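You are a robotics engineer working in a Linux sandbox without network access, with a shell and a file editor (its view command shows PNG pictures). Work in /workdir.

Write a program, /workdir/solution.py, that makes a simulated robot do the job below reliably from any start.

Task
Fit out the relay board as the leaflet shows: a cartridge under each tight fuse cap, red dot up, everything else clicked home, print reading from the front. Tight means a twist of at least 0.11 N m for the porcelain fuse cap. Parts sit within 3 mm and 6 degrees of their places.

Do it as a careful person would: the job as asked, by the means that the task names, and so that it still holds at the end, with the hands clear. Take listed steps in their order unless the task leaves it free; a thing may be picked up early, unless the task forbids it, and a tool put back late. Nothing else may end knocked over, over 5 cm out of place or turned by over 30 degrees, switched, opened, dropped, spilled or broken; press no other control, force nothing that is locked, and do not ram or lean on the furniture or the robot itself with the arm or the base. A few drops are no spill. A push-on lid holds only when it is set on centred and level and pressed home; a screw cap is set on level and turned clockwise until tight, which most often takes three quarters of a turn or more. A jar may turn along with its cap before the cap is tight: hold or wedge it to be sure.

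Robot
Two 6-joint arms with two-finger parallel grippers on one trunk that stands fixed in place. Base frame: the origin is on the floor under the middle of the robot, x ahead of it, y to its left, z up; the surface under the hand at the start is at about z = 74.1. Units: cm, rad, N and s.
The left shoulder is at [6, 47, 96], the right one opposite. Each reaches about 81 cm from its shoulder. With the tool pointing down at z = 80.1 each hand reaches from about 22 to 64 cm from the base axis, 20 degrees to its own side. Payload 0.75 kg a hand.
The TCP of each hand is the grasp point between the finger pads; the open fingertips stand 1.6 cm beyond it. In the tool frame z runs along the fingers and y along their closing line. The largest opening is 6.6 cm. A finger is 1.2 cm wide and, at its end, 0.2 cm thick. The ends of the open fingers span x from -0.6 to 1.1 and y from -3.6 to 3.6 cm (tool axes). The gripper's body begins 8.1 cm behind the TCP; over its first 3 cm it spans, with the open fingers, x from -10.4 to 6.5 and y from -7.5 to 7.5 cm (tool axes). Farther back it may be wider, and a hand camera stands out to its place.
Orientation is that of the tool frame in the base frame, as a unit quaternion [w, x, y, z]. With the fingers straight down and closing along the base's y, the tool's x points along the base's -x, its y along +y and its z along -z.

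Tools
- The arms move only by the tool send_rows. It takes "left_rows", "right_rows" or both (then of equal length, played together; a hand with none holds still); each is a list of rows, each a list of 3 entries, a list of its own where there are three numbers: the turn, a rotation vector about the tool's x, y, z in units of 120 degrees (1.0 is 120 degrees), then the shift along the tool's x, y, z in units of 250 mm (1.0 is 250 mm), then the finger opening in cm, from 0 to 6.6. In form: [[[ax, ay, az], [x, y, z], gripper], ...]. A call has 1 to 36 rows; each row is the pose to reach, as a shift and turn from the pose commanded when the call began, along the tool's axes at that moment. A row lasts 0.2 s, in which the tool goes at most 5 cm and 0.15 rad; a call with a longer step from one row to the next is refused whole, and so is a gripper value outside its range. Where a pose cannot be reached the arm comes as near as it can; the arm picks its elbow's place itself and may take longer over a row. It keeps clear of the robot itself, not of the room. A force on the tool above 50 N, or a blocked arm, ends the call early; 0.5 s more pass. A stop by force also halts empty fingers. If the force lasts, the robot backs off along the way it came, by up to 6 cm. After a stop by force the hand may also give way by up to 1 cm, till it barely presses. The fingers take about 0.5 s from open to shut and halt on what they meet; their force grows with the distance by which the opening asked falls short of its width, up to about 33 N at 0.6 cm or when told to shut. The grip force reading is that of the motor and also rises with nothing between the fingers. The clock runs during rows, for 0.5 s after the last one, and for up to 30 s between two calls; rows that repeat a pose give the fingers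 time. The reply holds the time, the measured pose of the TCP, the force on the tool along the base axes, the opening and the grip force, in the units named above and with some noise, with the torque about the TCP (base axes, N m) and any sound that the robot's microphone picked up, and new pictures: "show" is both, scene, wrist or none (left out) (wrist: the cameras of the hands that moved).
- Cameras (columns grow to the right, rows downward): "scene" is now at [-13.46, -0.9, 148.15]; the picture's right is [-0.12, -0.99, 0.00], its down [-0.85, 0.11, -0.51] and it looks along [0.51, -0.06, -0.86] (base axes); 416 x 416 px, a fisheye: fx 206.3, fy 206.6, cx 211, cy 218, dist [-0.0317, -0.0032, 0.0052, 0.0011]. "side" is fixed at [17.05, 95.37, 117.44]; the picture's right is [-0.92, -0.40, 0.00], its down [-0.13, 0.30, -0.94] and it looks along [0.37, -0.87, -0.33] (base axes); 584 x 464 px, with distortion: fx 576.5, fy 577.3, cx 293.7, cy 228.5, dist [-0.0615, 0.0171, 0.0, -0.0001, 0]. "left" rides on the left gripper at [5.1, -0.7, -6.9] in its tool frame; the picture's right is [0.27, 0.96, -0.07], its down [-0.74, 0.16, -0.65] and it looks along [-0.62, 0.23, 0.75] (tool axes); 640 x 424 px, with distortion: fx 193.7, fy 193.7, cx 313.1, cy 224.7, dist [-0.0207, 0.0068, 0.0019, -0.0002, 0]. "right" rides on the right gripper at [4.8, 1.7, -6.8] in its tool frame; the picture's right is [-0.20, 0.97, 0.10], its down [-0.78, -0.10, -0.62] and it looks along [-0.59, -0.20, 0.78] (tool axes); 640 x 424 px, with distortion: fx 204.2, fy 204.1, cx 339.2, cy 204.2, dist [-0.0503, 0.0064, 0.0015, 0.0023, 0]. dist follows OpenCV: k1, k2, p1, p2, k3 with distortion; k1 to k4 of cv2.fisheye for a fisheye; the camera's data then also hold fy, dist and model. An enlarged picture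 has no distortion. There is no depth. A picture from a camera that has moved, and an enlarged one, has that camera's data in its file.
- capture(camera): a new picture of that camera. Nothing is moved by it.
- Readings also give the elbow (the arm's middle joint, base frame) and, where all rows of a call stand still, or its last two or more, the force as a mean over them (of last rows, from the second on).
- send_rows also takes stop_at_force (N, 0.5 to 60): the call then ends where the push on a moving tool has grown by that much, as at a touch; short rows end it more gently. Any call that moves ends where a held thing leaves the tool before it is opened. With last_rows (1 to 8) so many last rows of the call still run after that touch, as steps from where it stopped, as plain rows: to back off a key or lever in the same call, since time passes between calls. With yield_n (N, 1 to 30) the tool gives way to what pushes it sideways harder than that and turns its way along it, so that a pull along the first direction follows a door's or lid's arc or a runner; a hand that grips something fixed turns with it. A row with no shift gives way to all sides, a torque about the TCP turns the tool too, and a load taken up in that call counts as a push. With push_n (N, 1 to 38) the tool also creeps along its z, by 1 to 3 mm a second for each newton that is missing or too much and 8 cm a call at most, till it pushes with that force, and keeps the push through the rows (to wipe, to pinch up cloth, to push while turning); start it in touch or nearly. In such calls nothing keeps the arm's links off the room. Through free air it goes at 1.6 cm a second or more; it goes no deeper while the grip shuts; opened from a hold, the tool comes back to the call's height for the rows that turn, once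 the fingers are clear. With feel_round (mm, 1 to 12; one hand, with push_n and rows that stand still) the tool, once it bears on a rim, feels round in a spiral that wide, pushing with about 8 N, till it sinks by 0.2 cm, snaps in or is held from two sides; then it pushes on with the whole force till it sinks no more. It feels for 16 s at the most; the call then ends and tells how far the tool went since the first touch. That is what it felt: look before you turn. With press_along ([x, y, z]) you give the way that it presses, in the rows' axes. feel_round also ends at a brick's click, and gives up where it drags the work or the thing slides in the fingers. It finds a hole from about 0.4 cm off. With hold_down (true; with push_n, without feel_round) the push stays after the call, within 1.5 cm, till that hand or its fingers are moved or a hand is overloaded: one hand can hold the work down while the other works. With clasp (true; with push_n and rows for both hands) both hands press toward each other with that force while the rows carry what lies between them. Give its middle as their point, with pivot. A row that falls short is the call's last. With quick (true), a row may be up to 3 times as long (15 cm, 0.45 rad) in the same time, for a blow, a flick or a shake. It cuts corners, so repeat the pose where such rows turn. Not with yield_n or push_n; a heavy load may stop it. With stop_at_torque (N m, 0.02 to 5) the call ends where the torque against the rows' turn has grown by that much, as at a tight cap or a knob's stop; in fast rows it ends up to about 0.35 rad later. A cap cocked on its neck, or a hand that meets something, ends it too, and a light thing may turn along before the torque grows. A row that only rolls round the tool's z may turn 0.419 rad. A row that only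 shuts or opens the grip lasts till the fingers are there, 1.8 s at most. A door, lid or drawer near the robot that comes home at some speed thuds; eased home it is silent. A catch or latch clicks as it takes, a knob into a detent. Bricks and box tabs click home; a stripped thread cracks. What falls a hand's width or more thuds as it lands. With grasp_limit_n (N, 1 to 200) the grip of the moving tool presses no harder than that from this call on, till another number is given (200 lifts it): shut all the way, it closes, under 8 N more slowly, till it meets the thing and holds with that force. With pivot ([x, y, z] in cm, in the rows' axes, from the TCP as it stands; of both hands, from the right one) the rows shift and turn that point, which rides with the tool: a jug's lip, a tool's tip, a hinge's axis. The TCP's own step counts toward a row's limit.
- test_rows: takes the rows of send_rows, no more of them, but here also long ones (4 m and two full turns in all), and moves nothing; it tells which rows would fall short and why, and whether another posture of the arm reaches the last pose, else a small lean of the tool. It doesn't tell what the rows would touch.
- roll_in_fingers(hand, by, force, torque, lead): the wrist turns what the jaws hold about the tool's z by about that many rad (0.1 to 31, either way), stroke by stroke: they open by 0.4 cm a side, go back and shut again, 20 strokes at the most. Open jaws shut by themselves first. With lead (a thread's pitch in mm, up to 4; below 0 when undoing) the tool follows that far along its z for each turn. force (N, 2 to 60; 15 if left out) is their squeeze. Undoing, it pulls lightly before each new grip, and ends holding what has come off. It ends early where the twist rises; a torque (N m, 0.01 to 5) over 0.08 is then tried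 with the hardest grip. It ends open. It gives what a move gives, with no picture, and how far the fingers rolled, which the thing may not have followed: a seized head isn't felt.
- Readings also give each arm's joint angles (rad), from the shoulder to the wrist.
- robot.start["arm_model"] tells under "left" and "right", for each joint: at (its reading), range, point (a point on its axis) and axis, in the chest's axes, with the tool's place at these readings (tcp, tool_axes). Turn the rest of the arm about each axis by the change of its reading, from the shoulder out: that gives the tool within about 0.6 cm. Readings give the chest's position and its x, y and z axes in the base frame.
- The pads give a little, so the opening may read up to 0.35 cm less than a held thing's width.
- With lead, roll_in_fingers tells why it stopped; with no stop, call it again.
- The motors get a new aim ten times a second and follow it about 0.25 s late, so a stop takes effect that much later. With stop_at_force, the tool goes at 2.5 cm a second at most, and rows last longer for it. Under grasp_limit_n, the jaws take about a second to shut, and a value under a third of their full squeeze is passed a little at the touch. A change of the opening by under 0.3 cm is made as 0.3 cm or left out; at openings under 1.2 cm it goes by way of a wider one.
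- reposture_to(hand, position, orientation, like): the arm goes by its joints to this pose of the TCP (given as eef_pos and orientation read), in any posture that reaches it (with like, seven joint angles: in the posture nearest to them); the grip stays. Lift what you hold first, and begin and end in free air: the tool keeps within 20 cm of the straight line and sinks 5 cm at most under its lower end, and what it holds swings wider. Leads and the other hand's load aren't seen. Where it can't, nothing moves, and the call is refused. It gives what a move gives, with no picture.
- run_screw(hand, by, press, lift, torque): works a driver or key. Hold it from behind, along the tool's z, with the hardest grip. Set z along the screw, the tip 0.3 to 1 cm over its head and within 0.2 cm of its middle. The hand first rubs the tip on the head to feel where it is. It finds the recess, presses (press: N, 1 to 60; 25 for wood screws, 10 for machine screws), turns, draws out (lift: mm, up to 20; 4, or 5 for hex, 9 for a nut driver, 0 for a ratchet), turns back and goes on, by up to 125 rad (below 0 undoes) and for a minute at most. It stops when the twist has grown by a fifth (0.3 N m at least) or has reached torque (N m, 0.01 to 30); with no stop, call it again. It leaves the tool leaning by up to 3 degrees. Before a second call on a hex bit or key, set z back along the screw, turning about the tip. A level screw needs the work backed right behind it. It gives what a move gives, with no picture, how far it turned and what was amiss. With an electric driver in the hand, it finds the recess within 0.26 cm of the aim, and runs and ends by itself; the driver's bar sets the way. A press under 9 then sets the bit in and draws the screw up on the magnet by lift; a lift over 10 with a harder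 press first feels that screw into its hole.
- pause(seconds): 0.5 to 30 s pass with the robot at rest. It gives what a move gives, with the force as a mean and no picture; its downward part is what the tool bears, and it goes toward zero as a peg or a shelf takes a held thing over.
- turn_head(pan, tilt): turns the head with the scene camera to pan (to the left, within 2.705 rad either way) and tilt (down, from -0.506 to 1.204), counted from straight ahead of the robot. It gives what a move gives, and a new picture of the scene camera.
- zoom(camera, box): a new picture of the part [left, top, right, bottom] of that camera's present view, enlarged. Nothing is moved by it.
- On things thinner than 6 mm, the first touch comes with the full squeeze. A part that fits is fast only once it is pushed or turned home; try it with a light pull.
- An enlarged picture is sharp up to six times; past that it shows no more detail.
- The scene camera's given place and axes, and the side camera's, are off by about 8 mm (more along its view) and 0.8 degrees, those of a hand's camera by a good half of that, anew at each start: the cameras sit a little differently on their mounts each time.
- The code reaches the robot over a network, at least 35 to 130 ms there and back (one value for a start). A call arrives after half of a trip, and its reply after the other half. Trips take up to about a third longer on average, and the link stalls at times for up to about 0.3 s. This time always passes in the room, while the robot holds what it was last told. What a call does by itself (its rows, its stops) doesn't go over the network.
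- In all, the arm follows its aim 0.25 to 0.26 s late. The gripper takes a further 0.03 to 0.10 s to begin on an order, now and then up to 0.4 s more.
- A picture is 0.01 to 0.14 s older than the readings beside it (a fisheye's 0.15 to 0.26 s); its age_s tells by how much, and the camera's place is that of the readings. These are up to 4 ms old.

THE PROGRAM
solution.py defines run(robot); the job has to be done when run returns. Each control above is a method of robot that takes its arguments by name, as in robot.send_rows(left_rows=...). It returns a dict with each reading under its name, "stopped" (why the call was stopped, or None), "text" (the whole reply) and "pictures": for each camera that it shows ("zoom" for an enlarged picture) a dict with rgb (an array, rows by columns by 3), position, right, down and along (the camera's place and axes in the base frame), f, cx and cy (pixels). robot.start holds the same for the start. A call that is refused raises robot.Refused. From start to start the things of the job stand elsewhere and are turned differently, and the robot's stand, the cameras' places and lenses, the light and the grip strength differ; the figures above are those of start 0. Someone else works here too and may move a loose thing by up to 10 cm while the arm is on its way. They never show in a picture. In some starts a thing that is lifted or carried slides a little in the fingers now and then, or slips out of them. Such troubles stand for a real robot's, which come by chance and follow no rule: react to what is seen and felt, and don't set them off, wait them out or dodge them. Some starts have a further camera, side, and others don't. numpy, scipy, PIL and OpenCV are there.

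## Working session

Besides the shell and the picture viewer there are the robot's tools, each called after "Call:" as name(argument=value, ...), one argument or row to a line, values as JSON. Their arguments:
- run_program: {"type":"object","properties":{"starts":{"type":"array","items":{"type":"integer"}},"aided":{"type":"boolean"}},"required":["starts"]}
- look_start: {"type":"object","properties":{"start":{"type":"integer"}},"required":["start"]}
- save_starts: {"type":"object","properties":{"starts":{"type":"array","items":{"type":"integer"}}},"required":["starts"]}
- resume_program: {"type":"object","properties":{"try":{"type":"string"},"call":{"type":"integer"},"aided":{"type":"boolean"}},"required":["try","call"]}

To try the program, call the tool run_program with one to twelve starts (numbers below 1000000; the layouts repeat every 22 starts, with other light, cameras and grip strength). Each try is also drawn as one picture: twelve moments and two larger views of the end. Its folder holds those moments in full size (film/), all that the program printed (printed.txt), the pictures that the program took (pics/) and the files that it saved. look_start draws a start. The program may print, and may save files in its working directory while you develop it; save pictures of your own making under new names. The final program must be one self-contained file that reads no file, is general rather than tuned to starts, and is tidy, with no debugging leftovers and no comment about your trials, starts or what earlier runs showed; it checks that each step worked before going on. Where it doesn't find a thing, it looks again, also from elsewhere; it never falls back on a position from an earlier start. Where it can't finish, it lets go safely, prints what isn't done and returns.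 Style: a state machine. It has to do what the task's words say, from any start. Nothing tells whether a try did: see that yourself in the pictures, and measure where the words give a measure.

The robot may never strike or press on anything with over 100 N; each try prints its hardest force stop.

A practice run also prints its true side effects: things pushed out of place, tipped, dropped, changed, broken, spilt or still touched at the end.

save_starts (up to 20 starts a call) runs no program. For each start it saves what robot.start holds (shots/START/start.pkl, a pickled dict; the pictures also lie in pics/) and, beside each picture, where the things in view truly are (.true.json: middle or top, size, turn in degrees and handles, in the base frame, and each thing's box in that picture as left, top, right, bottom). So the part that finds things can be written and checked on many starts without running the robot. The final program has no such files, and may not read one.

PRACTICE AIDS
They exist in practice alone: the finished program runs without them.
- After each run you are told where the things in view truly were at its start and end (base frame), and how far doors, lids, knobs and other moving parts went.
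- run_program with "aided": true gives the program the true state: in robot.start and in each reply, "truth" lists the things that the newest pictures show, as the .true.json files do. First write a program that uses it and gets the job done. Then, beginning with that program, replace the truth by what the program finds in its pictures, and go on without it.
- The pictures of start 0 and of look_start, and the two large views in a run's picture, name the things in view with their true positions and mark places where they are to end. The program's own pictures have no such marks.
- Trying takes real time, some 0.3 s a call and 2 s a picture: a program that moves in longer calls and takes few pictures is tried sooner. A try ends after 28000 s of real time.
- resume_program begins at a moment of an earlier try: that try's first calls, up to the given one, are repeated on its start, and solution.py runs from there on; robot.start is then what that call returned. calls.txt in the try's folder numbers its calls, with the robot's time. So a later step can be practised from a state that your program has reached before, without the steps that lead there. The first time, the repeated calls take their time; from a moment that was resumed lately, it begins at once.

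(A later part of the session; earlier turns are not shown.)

```bash
cd /workdir && cat src/g*; grep -n "has_snapped" -B1 -A4 src/e_arm.py; grep -n "def push" -A32 src/e_arm.py
```

```text
# --------------------------------------------------------------------------- planning

def hand_pose(point, yaw, tilt=0):
    """The tool at a point, its fingers leaning by `tilt` degrees towards the bearing `yaw`."""
    return pose(point, (0, 0, yaw * DEG)) @ turn(y=np.pi - tilt * DEG)


# The hand comes at a part from this far back, and its bodies are drawn out by as much.
HOVER = 5.5
GRIPPER_BODY = np.concatenate([lattice((-3.5, -7.5, -12 - HOVER), (3.5, 7.5, -8.1), 3.2),
                               lattice((-10.4, -3, -12 - HOVER), (-5.5, 3, -8.1), 3.2),
                               lattice((-3.5, -3.5, -22 - HOVER), (3.5, 3.5, -22), 6)])
CAMERA_BODY = lattice((-1.1, -1.1, -1.1 - HOVER), (1.1,) * 3, 2)
FINGER_ROOM, LEAST_WRIST_BEND = 0.4, 0.3
DETOUR = 3.0  # the cost of setting a part down and taking it anew
STAGING_SPOTS = [(x, y) for y in (0, 6, -6, 12, -12, 18, -18, 24, -24, 30) for x in (32, 27)] + [(38, -18), (38, 30)]


@functools.lru_cache(maxsize=None)
def finger_points(opening):
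    points = []
    for z in np.r_[np.arange(1.6, -3.7, -0.525), -4.3, -4.9, -5.9, -7.0]:
        back, front, _, outer = (np.interp(z, np.array(FINGER)[:, 0], column) for column in np.array(FINGER).T[1:])
        points += [(x, side * (opening / 2 + outer), z) for x in np.linspace(back, front, 4) for side in (-1, 1)]
    return np.array(points)


def body_points(arm):
    return np.r_[GRIPPER_BODY, CAMERA_BODY + arm.eye[:3, 3]]


@dataclasses.dataclass(eq=False)
class Grasp:
    arm: Arm
    pose: np.ndarray  # of the tool, in the part's axes
    width: float
    cost: float


@dataclasses.dataclass(eq=False)
class Move:
    """Taking a part to a goal. `spin` is the turn of its symmetry at which it is taken."""
    part: Part
    grasp: Grasp
    spin: np.ndarray
    goal: np.ndarray
    cost: float
    purpose: str = "stage"

    @property
    def start(self):
        return self.part.place @ self.spin @ self.grasp.pose


def cheapest(moves):
    """The best of some moves; None if none of them can be made."""
    return min((move for move in moves if move and np.isfinite(move.cost)), key=lambda move: move.cost, default=None)


def grasps_of(holds, tilts, arms, scale, tilt_cost=1):
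    """All grasps at some holds. Those from which the camera sees the part's side cost least."""
    return [Grasp(arm, turn(z=hold.yaw * DEG) @ hand_pose((hold.along * scale, 0, hold.height * scale), 0, tilt) @ pose(-PAD),
                  hold.width * scale, hold.cost + tilt_cost * ((tilt - 10) / (35 if tilt > 10 else 20)) ** 2 + max(hold.width - 4.5, 0))
            for arm, hold, tilt in itertools.product(arms, holds, tilts)]


def side_grasps(kind, tilts, arms, scale):
    """Grasps all over a part's sides, for one that has fallen."""
    shape, holds = kind.shape, [dataclasses.replace(hold, cost=0.5) for hold in kind.holds[:4]]
    sides = shape.points[shape.points[:, 1] > shape.high[1] - 0.11, 2] / scale
    low, high = sides.min() + 0.45, sides.max() - 0.25
    for hold, along, up in itertools.product(kind.holds[:4], (0, -1, 1), (0, 0.35, 0.7, 1)):
        room = 0.5 if kind.is_round else np.clip(shape.high[int(hold.yaw % 180 > 0)] / scale - 0.5, 0.5, 1.3)
        holds.append(Hold(hold.yaw, hold.width, along * room, low + up * (high - low), abs(along) + 5 * (up - 0.55) ** 2))
    return grasps_of(holds, tilts, arms, scale, 0)


def end_grasps(shape, arms):
    """Grasps on the foot and the top of a part that lies on its side."""
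    return [Grasp(arm, pose(shape.middle, (0, 0, roll * DEG)) @ turn(x=side * np.pi / 2) @ pose(-PAD - (0, 0, 0.3)),
                  shape.high[2], 3.0) for arm, roll, side in itertools.product(arms, range(0, 360, 15), (-1, 1))]


def strain(arm, tool, opening, obstacles):
    """How awkward a pose of the hand is, by reach and by room; infinite where it cannot be taken."""
    if abs(tool[2, 1]) > 0.7 or tool[2, 2] > 0 or opening > OPEN:
        return np.inf
    joints, stretch = arm.backward(tool), norm(arm.wrist(tool))
    if joints is None or stretch > STRETCH - 0.5 or arm.backward(arm.within_reach(tool @ shift(z=-HOVER))) is None:
        return np.inf
    margin = min(np.abs(joints - JOINT_RANGE).min(), joints[4] - LEAST_WRIST_BEND)
    fingers = obstacles.clearance(apply(tool, finger_points(round(opening, 1))), 1.0)
    body = obstacles.clearance(apply(tool, body_points(arm)), 1.8) if fingers > 0.1 else 0
    if body < 0.3 or margin < 0.035:
        return np.inf
    excesses = [(stretch - 55.5) / 2, (0.2 - margin) / 0.12, (0.9 - fingers) / 0.4, (1.8 - body) / 0.7]
    excesses += [2 - norm((tool - mishap) / (0.3, 0.3, 0.3, 1.2)) for mishap in obstacles.mishaps]
    return (np.maximum(excesses, 0) ** 2).sum()


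def rate(grasp, kind, place, obstacles):
    """The strain of a grasp on a part at some pose, and the turn of the part's symmetry that it is least at."""
    strains = [strain(grasp.arm, place @ spin @ grasp.pose, grasp.width + 2 * FINGER_ROOM, obstacles) for spin in kind.spins]
    return min(strains), kind.spins[np.argmin(strains)]


def ranked(grasps, ratings):
    """(cost, grasp, spin) of rated grasps, the best first."""
    return sorted(((grasp.cost + cost, grasp, spin) for grasp, (cost, spin) in zip(grasps, ratings)), key=first)


def best_picks(part, grasps, obstacles):
    return ranked(grasps, [rate(grasp, part.kind, part.place, obstacles) for grasp in grasps])


def suited(picks, kind, rest):
    """The best of some ranked grasps that stay off the table with the part at rest on it, two from a direction at most."""
    directions = collections.defaultdict(list)
    for cost, grasp, spin in itertools.takewhile(lambda pick: np.isfinite(pick[0]), picks):
        tips = finger_points(round(grasp.width + 2 * FINGER_ROOM, 1))
        if any(tool[2, 2] < -0.4 and abs(tool[2, 1]) < 0.3 and apply(tool, tips)[:, 2].min() > 0.1
               for tool in rest @ np.array(kind.spins) @ grasp.pose):
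            directions[grasp.arm, grasp.pose[:3, :3].tobytes()].append((cost, grasp, spin))
    return sorted((pick for picks in directions.values() for pick in picks[:2]), key=first)[:30]


def move_to(spot, part, picks, obstacles):
    """The cheapest way to take a part to a spot with one of some ranked grasps."""
    rated = [(cost, grasp, spin, *rate(grasp, part.kind, spot, obstacles)) for cost, grasp, spin in picks]
    cost, grasp, spin, more, end = min(rated, key=lambda option: option[0] + option[3], default=(np.inf, None, None, 0, spot))
    return Move(part, grasp, spin, spot @ end, cost + more)


def stroke_range(grasp, place, obstacles):
    """The cost of screwing a cap with this grasp, and the turns about its axis that a stroke goes from and to."""
    yaws = np.arange(0, 360, 5) * DEG
    strains = [strain(grasp.arm, place @ turn(z=yaw) @ grasp.pose, grasp.width + 2 * FINGER_ROOM, obstacles)
               for yaw in yaws] * 2
    return min((max(strains[end:end + steps + 1]) + 60 / steps, yaws[end] + yaws[steps], yaws[end])
               for end in range(len(yaws)) for steps in range(4, 25))


def free_spots(kind, rests, obstacles):
    """Poses in which a part can be set down: in front of the board, or beside it if there is little room."""
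    hull, spots = kind.shape.hull(), []
    for rest in rests:
        for yaw in kind.yaws(rest, 30):
            places = (pose((x, y, obstacles.table), (0, 0, yaw)) @ rest for x, y in STAGING_SPOTS)
            spots += itertools.islice((spot for spot in places if obstacles.clearance(apply(shift(z=1.5) @ spot, hull)) > 1.2), 12)
    return spots


def detours(part, picks, sequels, rest, obstacles):
    """Moves to free spots; each costs as well what the best of some grasps for its sequel does."""
    for spot in free_spots(part.kind, [rest], obstacles):
        move = move_to(spot, part, picks, obstacles)
        if np.isfinite(move.cost):
            yield dataclasses.replace(move, cost=DETOUR + move.cost / 2 + move_to(spot, part, sequels, obstacles).cost)


def plan_drag(arms, part, obstacles):
    """Hooking the fingertips over the far edge of a part and drawing it within reach; None if that is no help."""
    arm = min(arms, key=lambda arm: norm(arm.shoulder - part.middle))
    inward, shape = (arm.shoulder - part.middle) * [1, 1, 0], part.kind.shape
    if norm(inward) < 56.5:
        return None
    hull = apply(part.place, shape.hull())
    outline = np.c_[hull[:, :2], np.maximum(hull[:, 2], hull[:, 2].min() + 0.8)]
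    ways = [apply(turn(z=veer), unit(inward)) * (norm(inward) - 53.5) / np.cos(1.2 * veer)
            for veer in np.array([0, -12, 12, -24, 24, -36, 36]) * DEG]
    room, way = max(((min(obstacles.clearance(outline + share * way, 0.7) for share in (0.25, 0.5, 0.75, 1)), way)
                     for way in ways), key=first)
    edge = ((shape.high - shape.middle) / np.maximum(np.abs(unit(inward) @ part.place[:3, :3]), 0.01)).min()
    bearing, moves = np.arctan2(-inward[1], -inward[0]) / DEG, []
    for (rank, beyond), tilt in itertools.product(enumerate((1.0, 0.6, 0.3, -edge)), range(10, 61, 2)):
        top = np.r_[part.middle[:2], hull[:, 2].max()] - unit(inward) * (edge + beyond)
        start, end = (hand_pose(point, bearing, lean) @ shift(-FINGER[-1][2], 0, -FINGER[-1][0])
                      for point, lean in ((top, tilt), (top + way, max(tilt - 1.5 * norm(way), 10))))
        touch = Grasp(arm, inv(part.place) @ start, 2.5 if part.kind.is_slender else 1.3, 10 + 2 * rank ** 2 + (tilt / 20) ** 2)
        cost = sum(strain(arm, between(start, end, share), touch.width, obstacles) for share in np.linspace(0, 1, 5))
        moves.append(Move(part, touch, np.eye(4), end @ inv(touch.pose), touch.cost + cost, "drag"))
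    return cheapest(moves) if room > (-1 if part.kind.is_slender else 0) else None


def plan_righting(bench, arms, part):
    """Standing a fallen part up, or laying it on a side where that can be done; else getting it into the open."""
    kind, obstacles = part.kind, bench.obstacles(part)
    upright, *sides, top = kind.rests()
    grasps = side_grasps(kind, range(-175, 180, 10), arms, bench.scale) + end_grasps(kind.shape, arms)
    picks, stands = best_picks(part, grasps, obstacles), free_spots(kind, [upright], obstacles)
    standing = suited(picks, kind, upright)
    moves = [move_to(spot, part, standing, obstacles) for spot in stands]
    if all(move.cost > 2 * DETOUR for move in moves) and not kind.is_slender:
        grasps = side_grasps(kind, (-55, -45, -35, 35, 45, 55), arms, bench.scale)
        sequels = [(min([np.inf] + [rate(grasp, kind, spot, obstacles)[0] for spot in stands[::5]]), None) for grasp in grasps]
        for rest in sides:
            moves += detours(part, suited(picks, kind, rest), suited(ranked(grasps, sequels), kind, rest), rest, obstacles)
        if not cheapest(moves) and part.place[2, 2] < 0:
            sequels = [(grasp.cost, grasp, None) for grasp in side_grasps(kind, (-135, 135), arms, bench.scale)]
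            moves += detours(part, suited(picks, kind, top), suited(sequels, kind, top), top, obstacles)
    return cheapest(moves) or plan_drag(arms, part, obstacles)


def plan_clearing(bench, arms, part):
    """Taking the nearest loose part that can be taken away from one that it may be hemming in."""
    neighbours = [(Obstacles([other.thing], -np.inf).clearance(apply(part.place, part.kind.shape.hull()), 6), other)
                  for other in bench.parts if other is not part and not other.seat]
    for distance, other in sorted(neighbours, key=first):
        if distance < 6 and other.has_fallen:
            yield plan_righting(bench, arms, other)
        elif distance < 6:
            obstacles = bench.obstacles(other)
            picks = best_picks(other, grasps_of(other.kind.holds, range(-40, 61, 10), arms, bench.scale), obstacles)[:20]
            spots = [spot for spot in free_spots(other.kind, [np.eye(4)], obstacles) if norm(spot[:3, 3] - part.middle) > 14]
            yield cheapest(move_to(spot, other, picks, obstacles) for spot in spots)


def plan_move(bench, arms, part, seat):
    """The best next move of a part: to its seat, or to a spot from which it can be taken anew."""
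    if part.has_fallen:
        return plan_righting(bench, arms, part)
    kind, obstacles, home = part.kind, bench.obstacles(part), bench.on_board(seat, part.kind.home)
    grasps = grasps_of(kind.holds, range(-70, 71, 5), arms, bench.scale)
    picks = [rate(grasp, kind, part.place, obstacles) for grasp in grasps]
    if kind.fastening == "thread":
        ends = [(cost, turn(z=start)) for cost, start, _ in (stroke_range(grasp, home, obstacles) for grasp in grasps)]
    else:
        ends = [rate(grasp, kind, home, obstacles) for grasp in grasps]
    is_in_seat = norm((part.place - home)[:2, 3]) < 0.5
    if kind.is_round and is_in_seat:
        picks = [(cost, turn(z=yaw_of(inv(part.place) @ home)) @ spin) for cost, spin in ends]
    moves = [Move(part, grasp, pick[1], home @ end[1], grasp.cost + pick[0] / 2 + end[0], "fit")
             for grasp, pick, end in zip(grasps, picks, ends)]
    picks, ends = ranked(grasps, picks)[:16], ranked(grasps, ends)[:6]
    if picks[0][0] > (4.5 if kind.is_slender else 30) and not is_in_seat and (drag := plan_drag(arms, part, obstacles)):
        return drag
    if min(move.cost for move in moves) > DETOUR + ends[0][0] + picks[0][0] / 2 and not is_in_seat:
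        moves += detours(part, picks, ends, np.eye(4), obstacles)
    return cheapest(moves)


def plan_look(arms, point, distance, obstacles, views=()):
    """The cost, the arm and the tool's pose for a look at a point from above, from another side than some views."""
    options, sides = [], [unit(view.camera[:3, 3] - point) for view in views]
    for arm, yaw, tilt in itertools.product(arms, range(0, 360, 20), range(-60, 46, 15)):
        tool = hand_pose(point, yaw, tilt) @ pose(-apply(arm.eye, distance * unit(np.array([0, -0.3, 1]))))
        side = unit((tool @ arm.eye)[:3, 3] - point)
        cost = 6 * (1 - side[2]) + sum(8 * max(1 - norm(side - other), 0) ** 2 for other in sides)
        options.append((cost + strain(arm, tool, OPEN, obstacles) / 2, arm, tool))
    return min(options, key=first)


def route(arm, goal, obstacles, load=np.zeros((0, 3))):
    """Joints that take the hand, and the points of its load, up, across and down to a pose."""
    points = np.r_[body_points(arm), finger_points(round(max(arm.width, arm.opening), 1)), load]
    routes = []
    for level in obstacles.table + np.arange(10, 30, 3):
        start, end = (arm.within_reach(shift(z=max(level - tool[2, 3], 0)) @ tool) for tool in (arm.tool, goal))
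        up, down = arm.line(arm.tool, start), arm.line(end, goal)
        across = np.linspace(up[-1], down[0], int(4 * rows_between(start, end)) + 2)
        room = min(obstacles.clearance(apply(arm.forward(joints), points)) for joints in across)
        routes.append((room, [*up, *across, *down]))
        if room > 2.0:
            break
    return max(routes, key=first)[1]
205-    @property
206:    def has_snapped(self):
207-        return self.sounds.rfind("snap") > self.sounds.rfind("pop")
208-
209-    def grip(self, opening, **options):
210-        self.opening = float(np.clip(opening, 0, OPEN))
213:    def push(self, tool, tip, force):
214-        """Aims past a pose by as much as makes a point of the tool press down with this force, if the shoulder can."""
215-        levers = self.jacobian(apply(tool, tip))[2] / -100
216-        joints = self.reach(tool)
217-        up, down = self.play(joints)
218-        force = min(force, (JOINT_RANGE[1] - joints + up)[1] * STIFFNESS[1] / levers[1])
219-        aim = joints + force * levers / STIFFNESS - (up + down + (up - down) * np.tanh(2 * (force + 1) * levers)) / 2
220-        self.send([*np.linspace(self.aim, aim, 4)[1:], aim, aim])
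221-
222-    def look(self, point=None, radius=None):
223-        """The hand camera's picture: all of it, or `radius` cm around a point."""
224-        camera = self.tool @ self.eye
225-        middle, half = np.array([self.lens["cx"], self.lens["cy"]]), np.inf
226-        if point is not None:
227-            x, y, z = apply(inv(camera), point)
228-            density = self.lens["f"] / max(z, NEAR)
229-            middle, half = middle + np.array([x, y]) * density, radius * density
230-        reply = self.robot.zoom(camera=self.name, box=zoom_box(self.lens, middle, half))
231-        view = View.of(reply["pictures"]["zoom"], self.mat_colour)
232-        self.mat_colour = view.mat_colour
233-        view.camera = camera @ inv(self.chain(self.joints)[0] @ self.told_eye) @ view.camera
234-        return view
235-
236-    def fingers(self):
237-        return fingers_shape(self.width), self.tool
```

```bash
cd /workdir && grep -B5 -A3 "pop" runs/025_start28/log.txt runs/026_start33/log.txt | cut -d- -f2- | tr -s ' ' | cut -c1-150; python - <<'E'
import re,glob,numpy as np
F=[];
for f in glob.glob('/workdir/runs/028*/log.txt'):
    for m in re.finditer(r'push 0 h (\S+) \[(.*?)\] F \[(.*?)\]',open(f).read()): F.append([float(m[1]),*map(float,m[2].split()),*map(float,m[3].split())])
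F=np.array(F);np.set_printoptions(precision=2,suppress=True);print(len(F));print(np.percentile(F,[0,5,50,95,100],axis=0))
E
```

```text
 push 15 h 0.06 [-0.37 -0.67 0.1 -0.13 0.18 -0.1 ] F [ 1.91 1.85 20.06]
 push 22 h 0.05 [-0.19 -0.48 0.1 -0.13 0.25 -0.3 ] F [ 2.42 2.89 27.53]
 push 29 h 0.05 [-0.3 -0.48 -0. -0.14 0.26 -0.29] F [ 5.92 6.72 31.86]
 #874 send_rows: heard: snap
 push 35 h -0.05 [-0.78 -0.52 0.99 0.03 0.77 -0.62] F [ 7.59 9.12 41.22]
runs/025_start28/log.txt: #875 send_rows: heard: pop
 push 0 h 0.38 [-0.67 -1.1 -4.29 -0.17 0.18 -0.19] F [-2.52 -2.11 0.87]
#875 t1563 r1418 release
#877 t1566 r1420 verify
-
 push 22 h -0.04 [ 0.13 0.7 -0.1 0.54 -0.24 -0.43] F [ 7.68 -5.6 23.86]
 push 29 h -0.05 [ 0.02 0.63 0.09 0.61 -0.38 -0.74] F [ 6.78 -4.75 35.85]
 push 35 h -0.05 [ 0.05 0.69 0. 0.69 -0.44 -0.83] F [ 6.22 -4.67 38.07]
 push 0 h -0.05 [ 0.19 0.83 0.01 0.25 -0.27 -0.68] F [ 0.93 -1.52 1.54]
#833 t1903 r2225 align
runs/026_start33/log.txt: #834 send_rows: heard: pop
 bring 1.60 at 1.68 [-1.3 -0.5] F [ 1.6 -1.7 -2.2]
 hold [-0.3 -0.2 0.1 0.2 0.1 -0.2] 0.54 0.51 w 2.60 2.70
 board [-0.0 0.2 -0.3 -0.1 -0.1 0.0] 0.64
172
[[ -0.87  -0.86  -1.23  -1.7   -0.44  -0.48  -0.62 -10.77  -7.91  -2.95]
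 [ -0.22  -0.47  -0.7   -0.78  -0.27  -0.3   -0.31  -6.23  -3.51   0.72]
 [ -0.02   0.03  -0.2   -0.18   0.     0.     0.01  -1.67   0.67   3.8 ]
 [  0.06   1.06   0.46   0.45   0.29   0.2    0.26   1.38   3.65   8.56]
 [  0.24   3.11   1.56   0.83   0.64   0.48   0.51   2.87   9.2   10.16]]
```

```bash
cd /workdir && python - <<'E'
import sys;sys.path.insert(0,'dev')
from ed import *
ed('f','    is_examined: bool = False  # seen from several sides since it last moved','    examinations: int = 0  # how often it was found here in views from several sides')
ed('f','and not part.is_examined]','and not part.examinations]')
edfun('h','examine','''
    def examine(self, kind, areas, expected=None):
        """Looks at some areas from three sides each for a missing part; says whether it is found."""
        bench, matches = self.bench, [(0, None)]
        for points in areas:
            middle, views = np.mean(points, 0), [best_view(bench.tiles, points[0])]
            for _ in range(2):
                views = self.look_at(middle, norm(points[0] - middle) + SEARCH_RADIUS + kind.shape.radius, views)
            score, place = identify(views, kind, points, [TRUNK, *bench.scene()], bench.table)
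            matches.append((score - 0.25 * kind.is_slender, place))
            if expected:
                matches.append(confirm(views[1:] or views, kind.shape, expected.place, bench.scene(), 0.25))
            if max(matches, key=first)[0] > CERTAIN:
                break
        score, place = max(matches, key=first)
        if score > LIKELY:
            earlier = expected.examinations if expected and expected.is_near(place) else 0
            bench.parts.append(Part(kind, place, examinations=earlier + 1))
            bench.map_clutter()
        return score > LIKELY
''')
ed('h','''        if part.is_examined:
''','''        if part.examinations:
''')
ed('h','''        if score < (FEEBLE if part.is_examined else CLEAR):
            return self.look_again
''','''        if score < (FEEBLE if part.examinations else CLEAR):
            if part.examinations != 2:  # After that, it is this view that is poor.
                return self.look_again
            place = part.place
''')
ed('h','self.examine(part.kind, [[part.middle]]) else','self.examine(part.kind, [[part.middle]], part) else')
ed('h','self.move.part.is_examined = False','self.move.part.examinations = 0')
ed('h','self.origin, self.move.part.is_examined = tool @ self.hold, False','self.origin, self.move.part.examinations = tool @ self.hold, 0')
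ed('h','''        self.push(0)
''','''        self.push(3 * clicks)
''')
ed('e','self.send([*np.linspace(self.aim, aim, 4)[1:], aim, aim])','self.send([*np.linspace(self.aim, aim, 4 + int(norm(aim - self.aim) / 0.03))[1:], aim, aim])')
ed('h','''        arm.move(tool @ shift(z=-HOVER + 1), free=False)
''','''        arm.move(tool @ shift(z=-HOVER + 1), free=False)
        arm.grip(arm.opening + 1.5)
        self.is_fast, self.tries = self.is_fast and (arm.has_snapped or "pop" not in arm.sounds), 0
''')
ed('h','''        arm.grip(arm.opening + 1.5)
        home =''','''        home =''')
ed('h','''        is_fast = self.is_fast and (arm.has_snapped or "pop" not in arm.sounds)
        if is_fast and share > 0.35 and norm(error[:2]) < 0.25 and error[2] < 0.22 and norm(error[3:]) < 5 * DEG:
            part.seat = self.seat
''','''        if self.is_fast and share > 0.35 and norm(error[:2]) < 0.25 and error[2] < 0.22 and norm(error[3:]) < 5 * DEG:
            part.seat = self.seat
        elif self.is_fast and self.tries < 2:
            self.tries += 1
            self.look_at(part.middle, shape.radius, [view])
            return self.verify
''')
ed('h','"""Measures the part in its seat, now that the fingers have let go."""','"""Measures the part in its seat, now that the fingers have let go; from other sides if it looks wrong."""')
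E
grep -n "is_examined" src/* dev/*.py tmp/d8.py; grep -n "def is_near" -A4 src/f*
```

```text
114:    def is_near(self, place):
115-        change = to_vector(inv(self.place) @ place)
116-        return norm(change[:3]) < 0.8 and norm(change[3:]) < 7 * DEG
117-
118-
```

```bash
cd /workdir && python - <<'E'
import sys;sys.path.insert(0,'dev')
from ed import *
edfun('h','examine','''
    def examine(self, kind, areas, expected=None):
        """Looks at some areas from three sides each for a missing part; says whether it is found."""
        bench, matches, handicap = self.bench, [(0, None)], 0.25 * kind.is_slender
        for points in areas:
            middle, views = np.mean(points, 0), [best_view(bench.tiles, points[0])]
            for _ in range(2):
                views = self.look_at(middle, norm(points[0] - middle) + SEARCH_RADIUS + kind.shape.radius, views)
            matches.append(identify(views, kind, points, [TRUNK, *bench.scene()], bench.table))
            if expected:
                matches.append(confirm(views, kind.shape, expected.place, bench.scene(), 0.25))
            if max(matches, key=first)[0] > CERTAIN + handicap:
                break
        score, place = max(matches, key=first)
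        if score < LIKELY + handicap:
            return False
        has_stayed = expected and any(expected.is_near(place @ spin) for spin in kind.spins)
        bench.parts.append(Part(kind, place, examinations=expected.examinations + 1 if has_stayed else 1))
        bench.map_clutter()
        return True
''')
ed('h','if part.examinations != 2:','if part.examinations < 2:')
ed('h','''            score, place = recognise(view, part.kind, part.place, 2, others)
            if part.kind.is_slender and not part.has_fallen:
                place = slide_to_ends(view, shape, place, others)
            doubt = spread((0.3, 0.3, 0.04), (0.3, 0.3, 3), shape.level(place))
            place, _ = fit_edges([view], shape, place, place, doubt, others, (6, 3))
''','''            score, place = recognise(view, part.kind, part.place, 2, others)
        if part.kind.is_slender and not part.has_fallen:
            place = slide_to_ends(view, shape, place, others)
        doubt = spread((0.3, 0.3, 0.04), (0.3, 0.3, 3), shape.level(place))
        place, _ = fit_edges([view], shape, place, place, doubt, others, (6, 3))
''')
E
sed -n 100,204p src/e_arm.py
```

```text
    def read(self, reply):
        self.angles = list(reply[self.name + "_joint angles"])
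        self.joints = np.delete(self.angles, 2) * np.where(np.equal(JOINT_AXES, 2), -self.side, 1)
        rounding = reply[self.name + "_eef_pos"] - self.chain(self.joints)[0][:3, 3]
        self.joints += np.linalg.pinv(self.jacobian(self.tool[:3, 3])[:3], 0.2) @ rounding
        self.width = reply[self.name + "_grip_width"]
        self.force = np.array(reply.get(self.name + "_mean force", reply[self.name + "_wrist_force"]))
        self.torque = np.array(reply[self.name + "_torque"])

    def lose_aim(self):
        self.aim, self.aim_known = self.joints.copy(), False

    def find_aim(self):
        """Rows count from the commanded pose, which only this move in free air makes known."""
        aim = self.joints - self.play(self.joints).mean(0)
        place = self.chain(aim)[0]
        x, y, z, w = Rotation.from_matrix(place[:3, :3]).as_quat().tolist()
        self.read(self.robot.reposture_to(hand=self.name, position=place[:3, 3].tolist(), orientation=[w, x, y, z],
                                          like=self.angles))
        self.aim, self.aim_known = aim, True

    def send(self, aims, **options):
        """Commands these aims of the joints, one after the other."""
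        steps = [self.aim]
        for aim in aims:
            count = int(rows_between(self.chain(steps[-1])[0], self.chain(aim)[0])) + 1
            steps += list(np.linspace(steps[-1], aim, count + 1)[1:])
        for batch in np.array_split(steps[1:], (len(steps) + 34) // 36):
            start = inv(self.chain(self.aim)[0])
            moves = [to_vector(start @ self.chain(aim)[0]) for aim in batch]
            rows = [[(move[3:] / (120 * DEG)).tolist(), (move[:3] / 25).tolist(), self.opening] for move in moves]
            reply = self.robot.send_rows(**{self.name + "_rows": rows}, **options)
            self.read(reply)
            self.sounds += reply["text"]
            if reply["stopped"] or "out of reach" in reply["text"] and (batch != self.aim).any():
                self.lose_aim()
                raise Setback(reply["stopped"] or "the arm fell short")
            self.aim = batch[-1]

    def follow(self, path, speed=0.7, free=True):
        """Takes the joints along a path, aiming past it by their play; in free air that play is learnt."""
        path = np.array([self.joints, *path])
        tools = [self.forward(joints) for joints in path]
        marks = np.cumsum([0] + [rows_between(*pair) + 1e-6 for pair in zip(tools, tools[1:])])
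        left = np.cumsum(np.minimum(0.04 * 2.0 ** np.minimum(np.arange(int(marks[-1] / speed) + 6), 6), speed))
        stations = marks[-1] - np.r_[left[left < marks[-1]][::-1], 0]
        points = np.stack([np.interp(stations, marks, column) for column in path.T], 1)
        aims, reached = [self.aim], self.joints
        for joints in points:
            rising, falling = joints > reached + 0.03 * DEG, joints < reached - 0.03 * DEG
            up, down = joints - self.play(joints)
            aims.append(np.where(rising, up, np.where(falling, down, aims[-1])))
            reached = np.where(rising | falling, joints, reached)
        self.send(aims[1:])
        if free:
            pulled = np.abs(aims[-1] - [up, down]) < 0.04 * DEG
            lesson = np.clip(0.15 * (self.joints - reached), -0.05 * DEG, 0.05 * DEG)
            self.trim = np.clip(self.trim + pulled * lesson, -0.5 * DEG, 0.5 * DEG)

    def reach(self, tool):
        joints = self.backward(self.within_reach(tool))
        if joints is None:
            raise Setback("a pose is out of reach")
        return joints

    def line(self, start, goal):
        """Joints along the straight way between two poses."""
        shares = np.linspace(0, 1, int(3 * rows_between(start, goal)) + 2)[1:]
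        return [self.reach(between(start, goal, share)) for share in shares]

    def move(self, goal, speed=0.3, free=True):
        self.follow(self.line(self.tool, goal), speed, free)

    def error(self, goal, tip):
        """The shift of a point of the tool, and the turn, that are still missing."""
        tool = self.tool
        return np.r_[apply(goal, tip) - apply(tool, tip), to_vector(goal @ inv(tool))[3:]]

    def nudge(self, step):
        """A step of all joints. Where one is stuck, repeating the step draws on it harder, within bounds."""
        up, down = self.joints + step - self.play(self.joints)
        aim = np.clip(self.aim + step / 2, down - 0.7 * DEG, up + 0.7 * DEG)
        self.send([np.select([step > 0.05 * DEG, step < -0.05 * DEG], [np.maximum(aim, up), np.minimum(aim, down)], aim)])

    def settle(self, goal, tip, sideways=0.05, upwards=0.35, tries=20):
        """Works off what is left of the way. Shoulder and elbow stick and slip, so small steps go to the wrist."""
        weights = 1 / np.r_[0.03, 0.03, 0.5, np.full(3, DEG)]
        ease = np.array([0.05, 0, 0, 1, 1, 1]) * DEG
        for leeway in np.maximum(np.linspace(-1, 2.5, tries), 1):
            error = self.error(goal, tip)
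            if norm(error[:3]) > 0.8:
                self.move(goal)
            elif max(norm(error[:2]) / 0.5, abs(error[2]) / upwards, norm(error[3:]) / (1.6 * DEG)) > leeway:
                self.nudge(self.reach(goal) - self.joints)
            elif norm(error[:2]) > sideways * leeway:
                slopes = self.jacobian(apply(goal, tip)) * weights[:, None] * ease
                step = ease * np.linalg.solve(slopes.T @ slopes + np.eye(6), slopes.T @ (error * weights))
                up, down = self.joints + step - self.play(self.joints)
                self.send([np.clip(self.aim + 0.6 * step, down - 0.7 * DEG, up + 0.7 * DEG)])
            else:
                return
        self.lose_aim()
        raise Setback("the hand does not get to its place")
```

```bash
cd /workdir && sed -i 's/rng.integers(4,11)/rng.integers(4,15)/' dev/drop.py && (NOPLAN=1 NEW=1 python tmp/s4.py 028_start41 028_start35 028_start39 025_start30 028_start37 028_start43 > tmp/o1.txt 2>&1 & NOPLAN=1 NEW=1 python tmp/s4.py 028_start45 028_start44 025_start22 025_start23 028_start38 028_start46 > tmp/o2.txt 2>&1; wait; cat tmp/o1.txt tmp/o2.txt); cat tmp/d2.py | head -30
```

```text
Traceback (most recent call last):
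  File "/workdir/tmp/s4.py", line 6, in <module>
    S,j=job_at(run,d.n);b=j.bench;V=[S.View(cv2.imdecode(v[0],1),*v[1:]) for v in d.tiles];b.parts=[] if os.environ.get('NEW') else b.parts;b.bare_map=None;t=time.time()
        ~~~~~~^^^^^^^^^
  File "/workdir/dev/lib.py", line 84, in job_at
    j=m.Job(robot);j.state=m.restore(j,st[n],st.get(-1)).__name__;return m,j
                           ~~~~~~~~~^^^^^^^^^^^^^^^^^^^^
  File "/workdir/tmp/_D.py", line 2216, in restore
    d=pickle.loads(data);j.bench.parts=[Part(**dec(j,p)) for p in d['parts']]
                                        ~~~~^^^^^^^^^^^^
TypeError: Part.__init__() got an unexpected keyword argument 'is_examined'
Traceback (most recent call last):
  File "/workdir/tmp/s4.py", line 6, in <module>
    S,j=job_at(run,d.n);b=j.bench;V=[S.View(cv2.imdecode(v[0],1),*v[1:]) for v in d.tiles];b.parts=[] if os.environ.get('NEW') else b.parts;b.bare_map=None;t=time.time()
        ~~~~~~^^^^^^^^^
  File "/workdir/dev/lib.py", line 84, in job_at
    j=m.Job(robot);j.state=m.restore(j,st[n],st.get(-1)).__name__;return m,j
                           ~~~~~~~~~^^^^^^^^^^^^^^^^^^^^
  File "/workdir/tmp/_D.py", line 2216, in restore
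    d=pickle.loads(data);j.bench.parts=[Part(**dec(j,p)) for p in d['parts']]
                                        ~~~~^^^^^^^^^^^^
TypeError: Part.__init__() got an unexpected keyword argument 'is_examined'
import sys;sys.path.insert(0,'/workdir/dev')
from cases import *
from multiprocessing import Pool
S=module('h');C=cases(S)
BAD=[18,9,10,11,12,28,29,30,31,37,38]
def one(i):
    d=C[i];b=bench_of(d,S);k=b.kinds[d.kind];sh=k.shape;V=d.get()[:NV];t=time.time()
    g=np.stack(np.meshgrid(*[np.arange(-3,3.1,.3)]*3),-1).reshape(-1,3);g=g[np.linalg.norm(g,axis=1)<3]+d.point
    ob=S.Obstacles(b.scene(),b.table);core=sh.middle+(sh.hull()-sh.middle)*.7
    R=[];old=S.confirm;S.confirm=lambda *a:R.append(old(*a)) or R[-1];sc,P=S.identify(V,k,[d.point],[S.TRUNK,*b.scene()],b.table);S.confirm=old
    rival=[s for s,Q in R if np.linalg.norm(Q[:3,2]-P[:3,2])>.3 or np.linalg.norm(S.apply(Q,sh.middle)-S.apply(P,sh.middle))>.6 or not k.is_round and abs(Q[:3,0]@P[:3,0])<.9]
    e=S.apply(P,(0,0,sh.high[2]/2))-d.t['centre'];ok=np.linalg.norm(e)<1.3 and abs(S.lean_of(P)/S.DEG-d.t['tilt'])<8
    r=sh.radius+1.5;ims=[S.overlay(S,v,[]) for v in []]
    for v in V: n=v.towards(np.array(d.t['centre']),80/r,r);n.name=str(i);ims.append(overlay(S,n,[(sh,P)],1,b.scene()))
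    return i,ok,'%d:%s %.2f/%.2f t%.0f/%d %.0fs%s'%(i,k.name.split()[-1][:4] if d.kind<7 else 'term',sc,max(rival,default=0),S.lean_of(P)/S.DEG,d.t['tilt'],time.time()-t,'' if ok else ' WRONG'),ims,P,sc
NV=int(os.environ.get('NV',3))
I=list(map(int,sys.argv[1:])) or [d.i for d in C if d.t and d.i not in BAD]
R=Pool(2).map(one,I,1);print(' | '.join(r[2] for r in R));print(sum(r[1] for r in R),'of',len(R))
ims=sum((r[3] for r in R if not r[1] or len(I)<25),[])
if ims: mont(ims[:72],9)
G=pickle.load(open('tmp/ident.pkl','rb'));G.update({r[0]:(r[1],r[4]) for r in R});pickle.dump(G,open('tmp/ident.pkl','wb'))
```

```bash
cd /workdir && sed -i 's/Part(\*\*dec(j,p))/Part(*dec(j,p).values())/' dev/dbg.py && python - <<'E'
import sys;sys.path.insert(0,'dev')
from ed import *
ed('h','self.robot, self.poses = robot, itertools.cycle(HEAD_POSES)','self.robot, self.poses, self.picture, self.mat_colour = robot, itertools.cycle(HEAD_POSES), None, MAT')
ed('h','''        return View.of(self.robot.zoom(camera="scene", box=box)["pictures"]["zoom"])
''','''        view = View.of(self.robot.zoom(camera="scene", box=box)["pictures"]["zoom"], self.mat_colour)
        self.mat_colour = view.mat_colour
        return view
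''')
E
(NOPLAN=1 NEW=1 python tmp/s4.py 028_start41 028_start35 028_start39 025_start30 028_start37 028_start43 > tmp/o1.txt 2>&1 & NOPLAN=1 NEW=1 python tmp/s4.py 028_start45 028_start44 025_start22 025_start23 028_start38 028_start46 > tmp/o2.txt 2>&1; wait; cat tmp/o1.txt tmp/o2.txt); timeout 400 python tmp/d2.py
```

```text
028_start41 24s missing []
028_start35 23s missing []
028_start39 22s missing []
025_start30 23s missing []
028_start37 21s missing []
028_start43 22s missing []
028_start45 23s missing []
028_start44 23s missing []
025_start22 23s missing []
025_start23 24s missing []
028_start38 24s missing []
028_start46 22s missing []
```

```bash
cd /workdir && cat dev/cases.py; (python tmp/d2.py > tmp/o3.txt 2>&1 &) ; python dev/build.py dev/dbg.py dev/drop.py && cp -r src tmp/src_029
```

```text
from lib import *
def cases(S,pre='027'):
    out=[]
    for r in sorted(glob.glob(f'/workdir/runs/{pre}*')):
        r=os.path.basename(r)
        for d in snaps(r,S):
            if hasattr(d,'fingers'): d.run=r;d.i=len(out);out.append(d)
    return out
```

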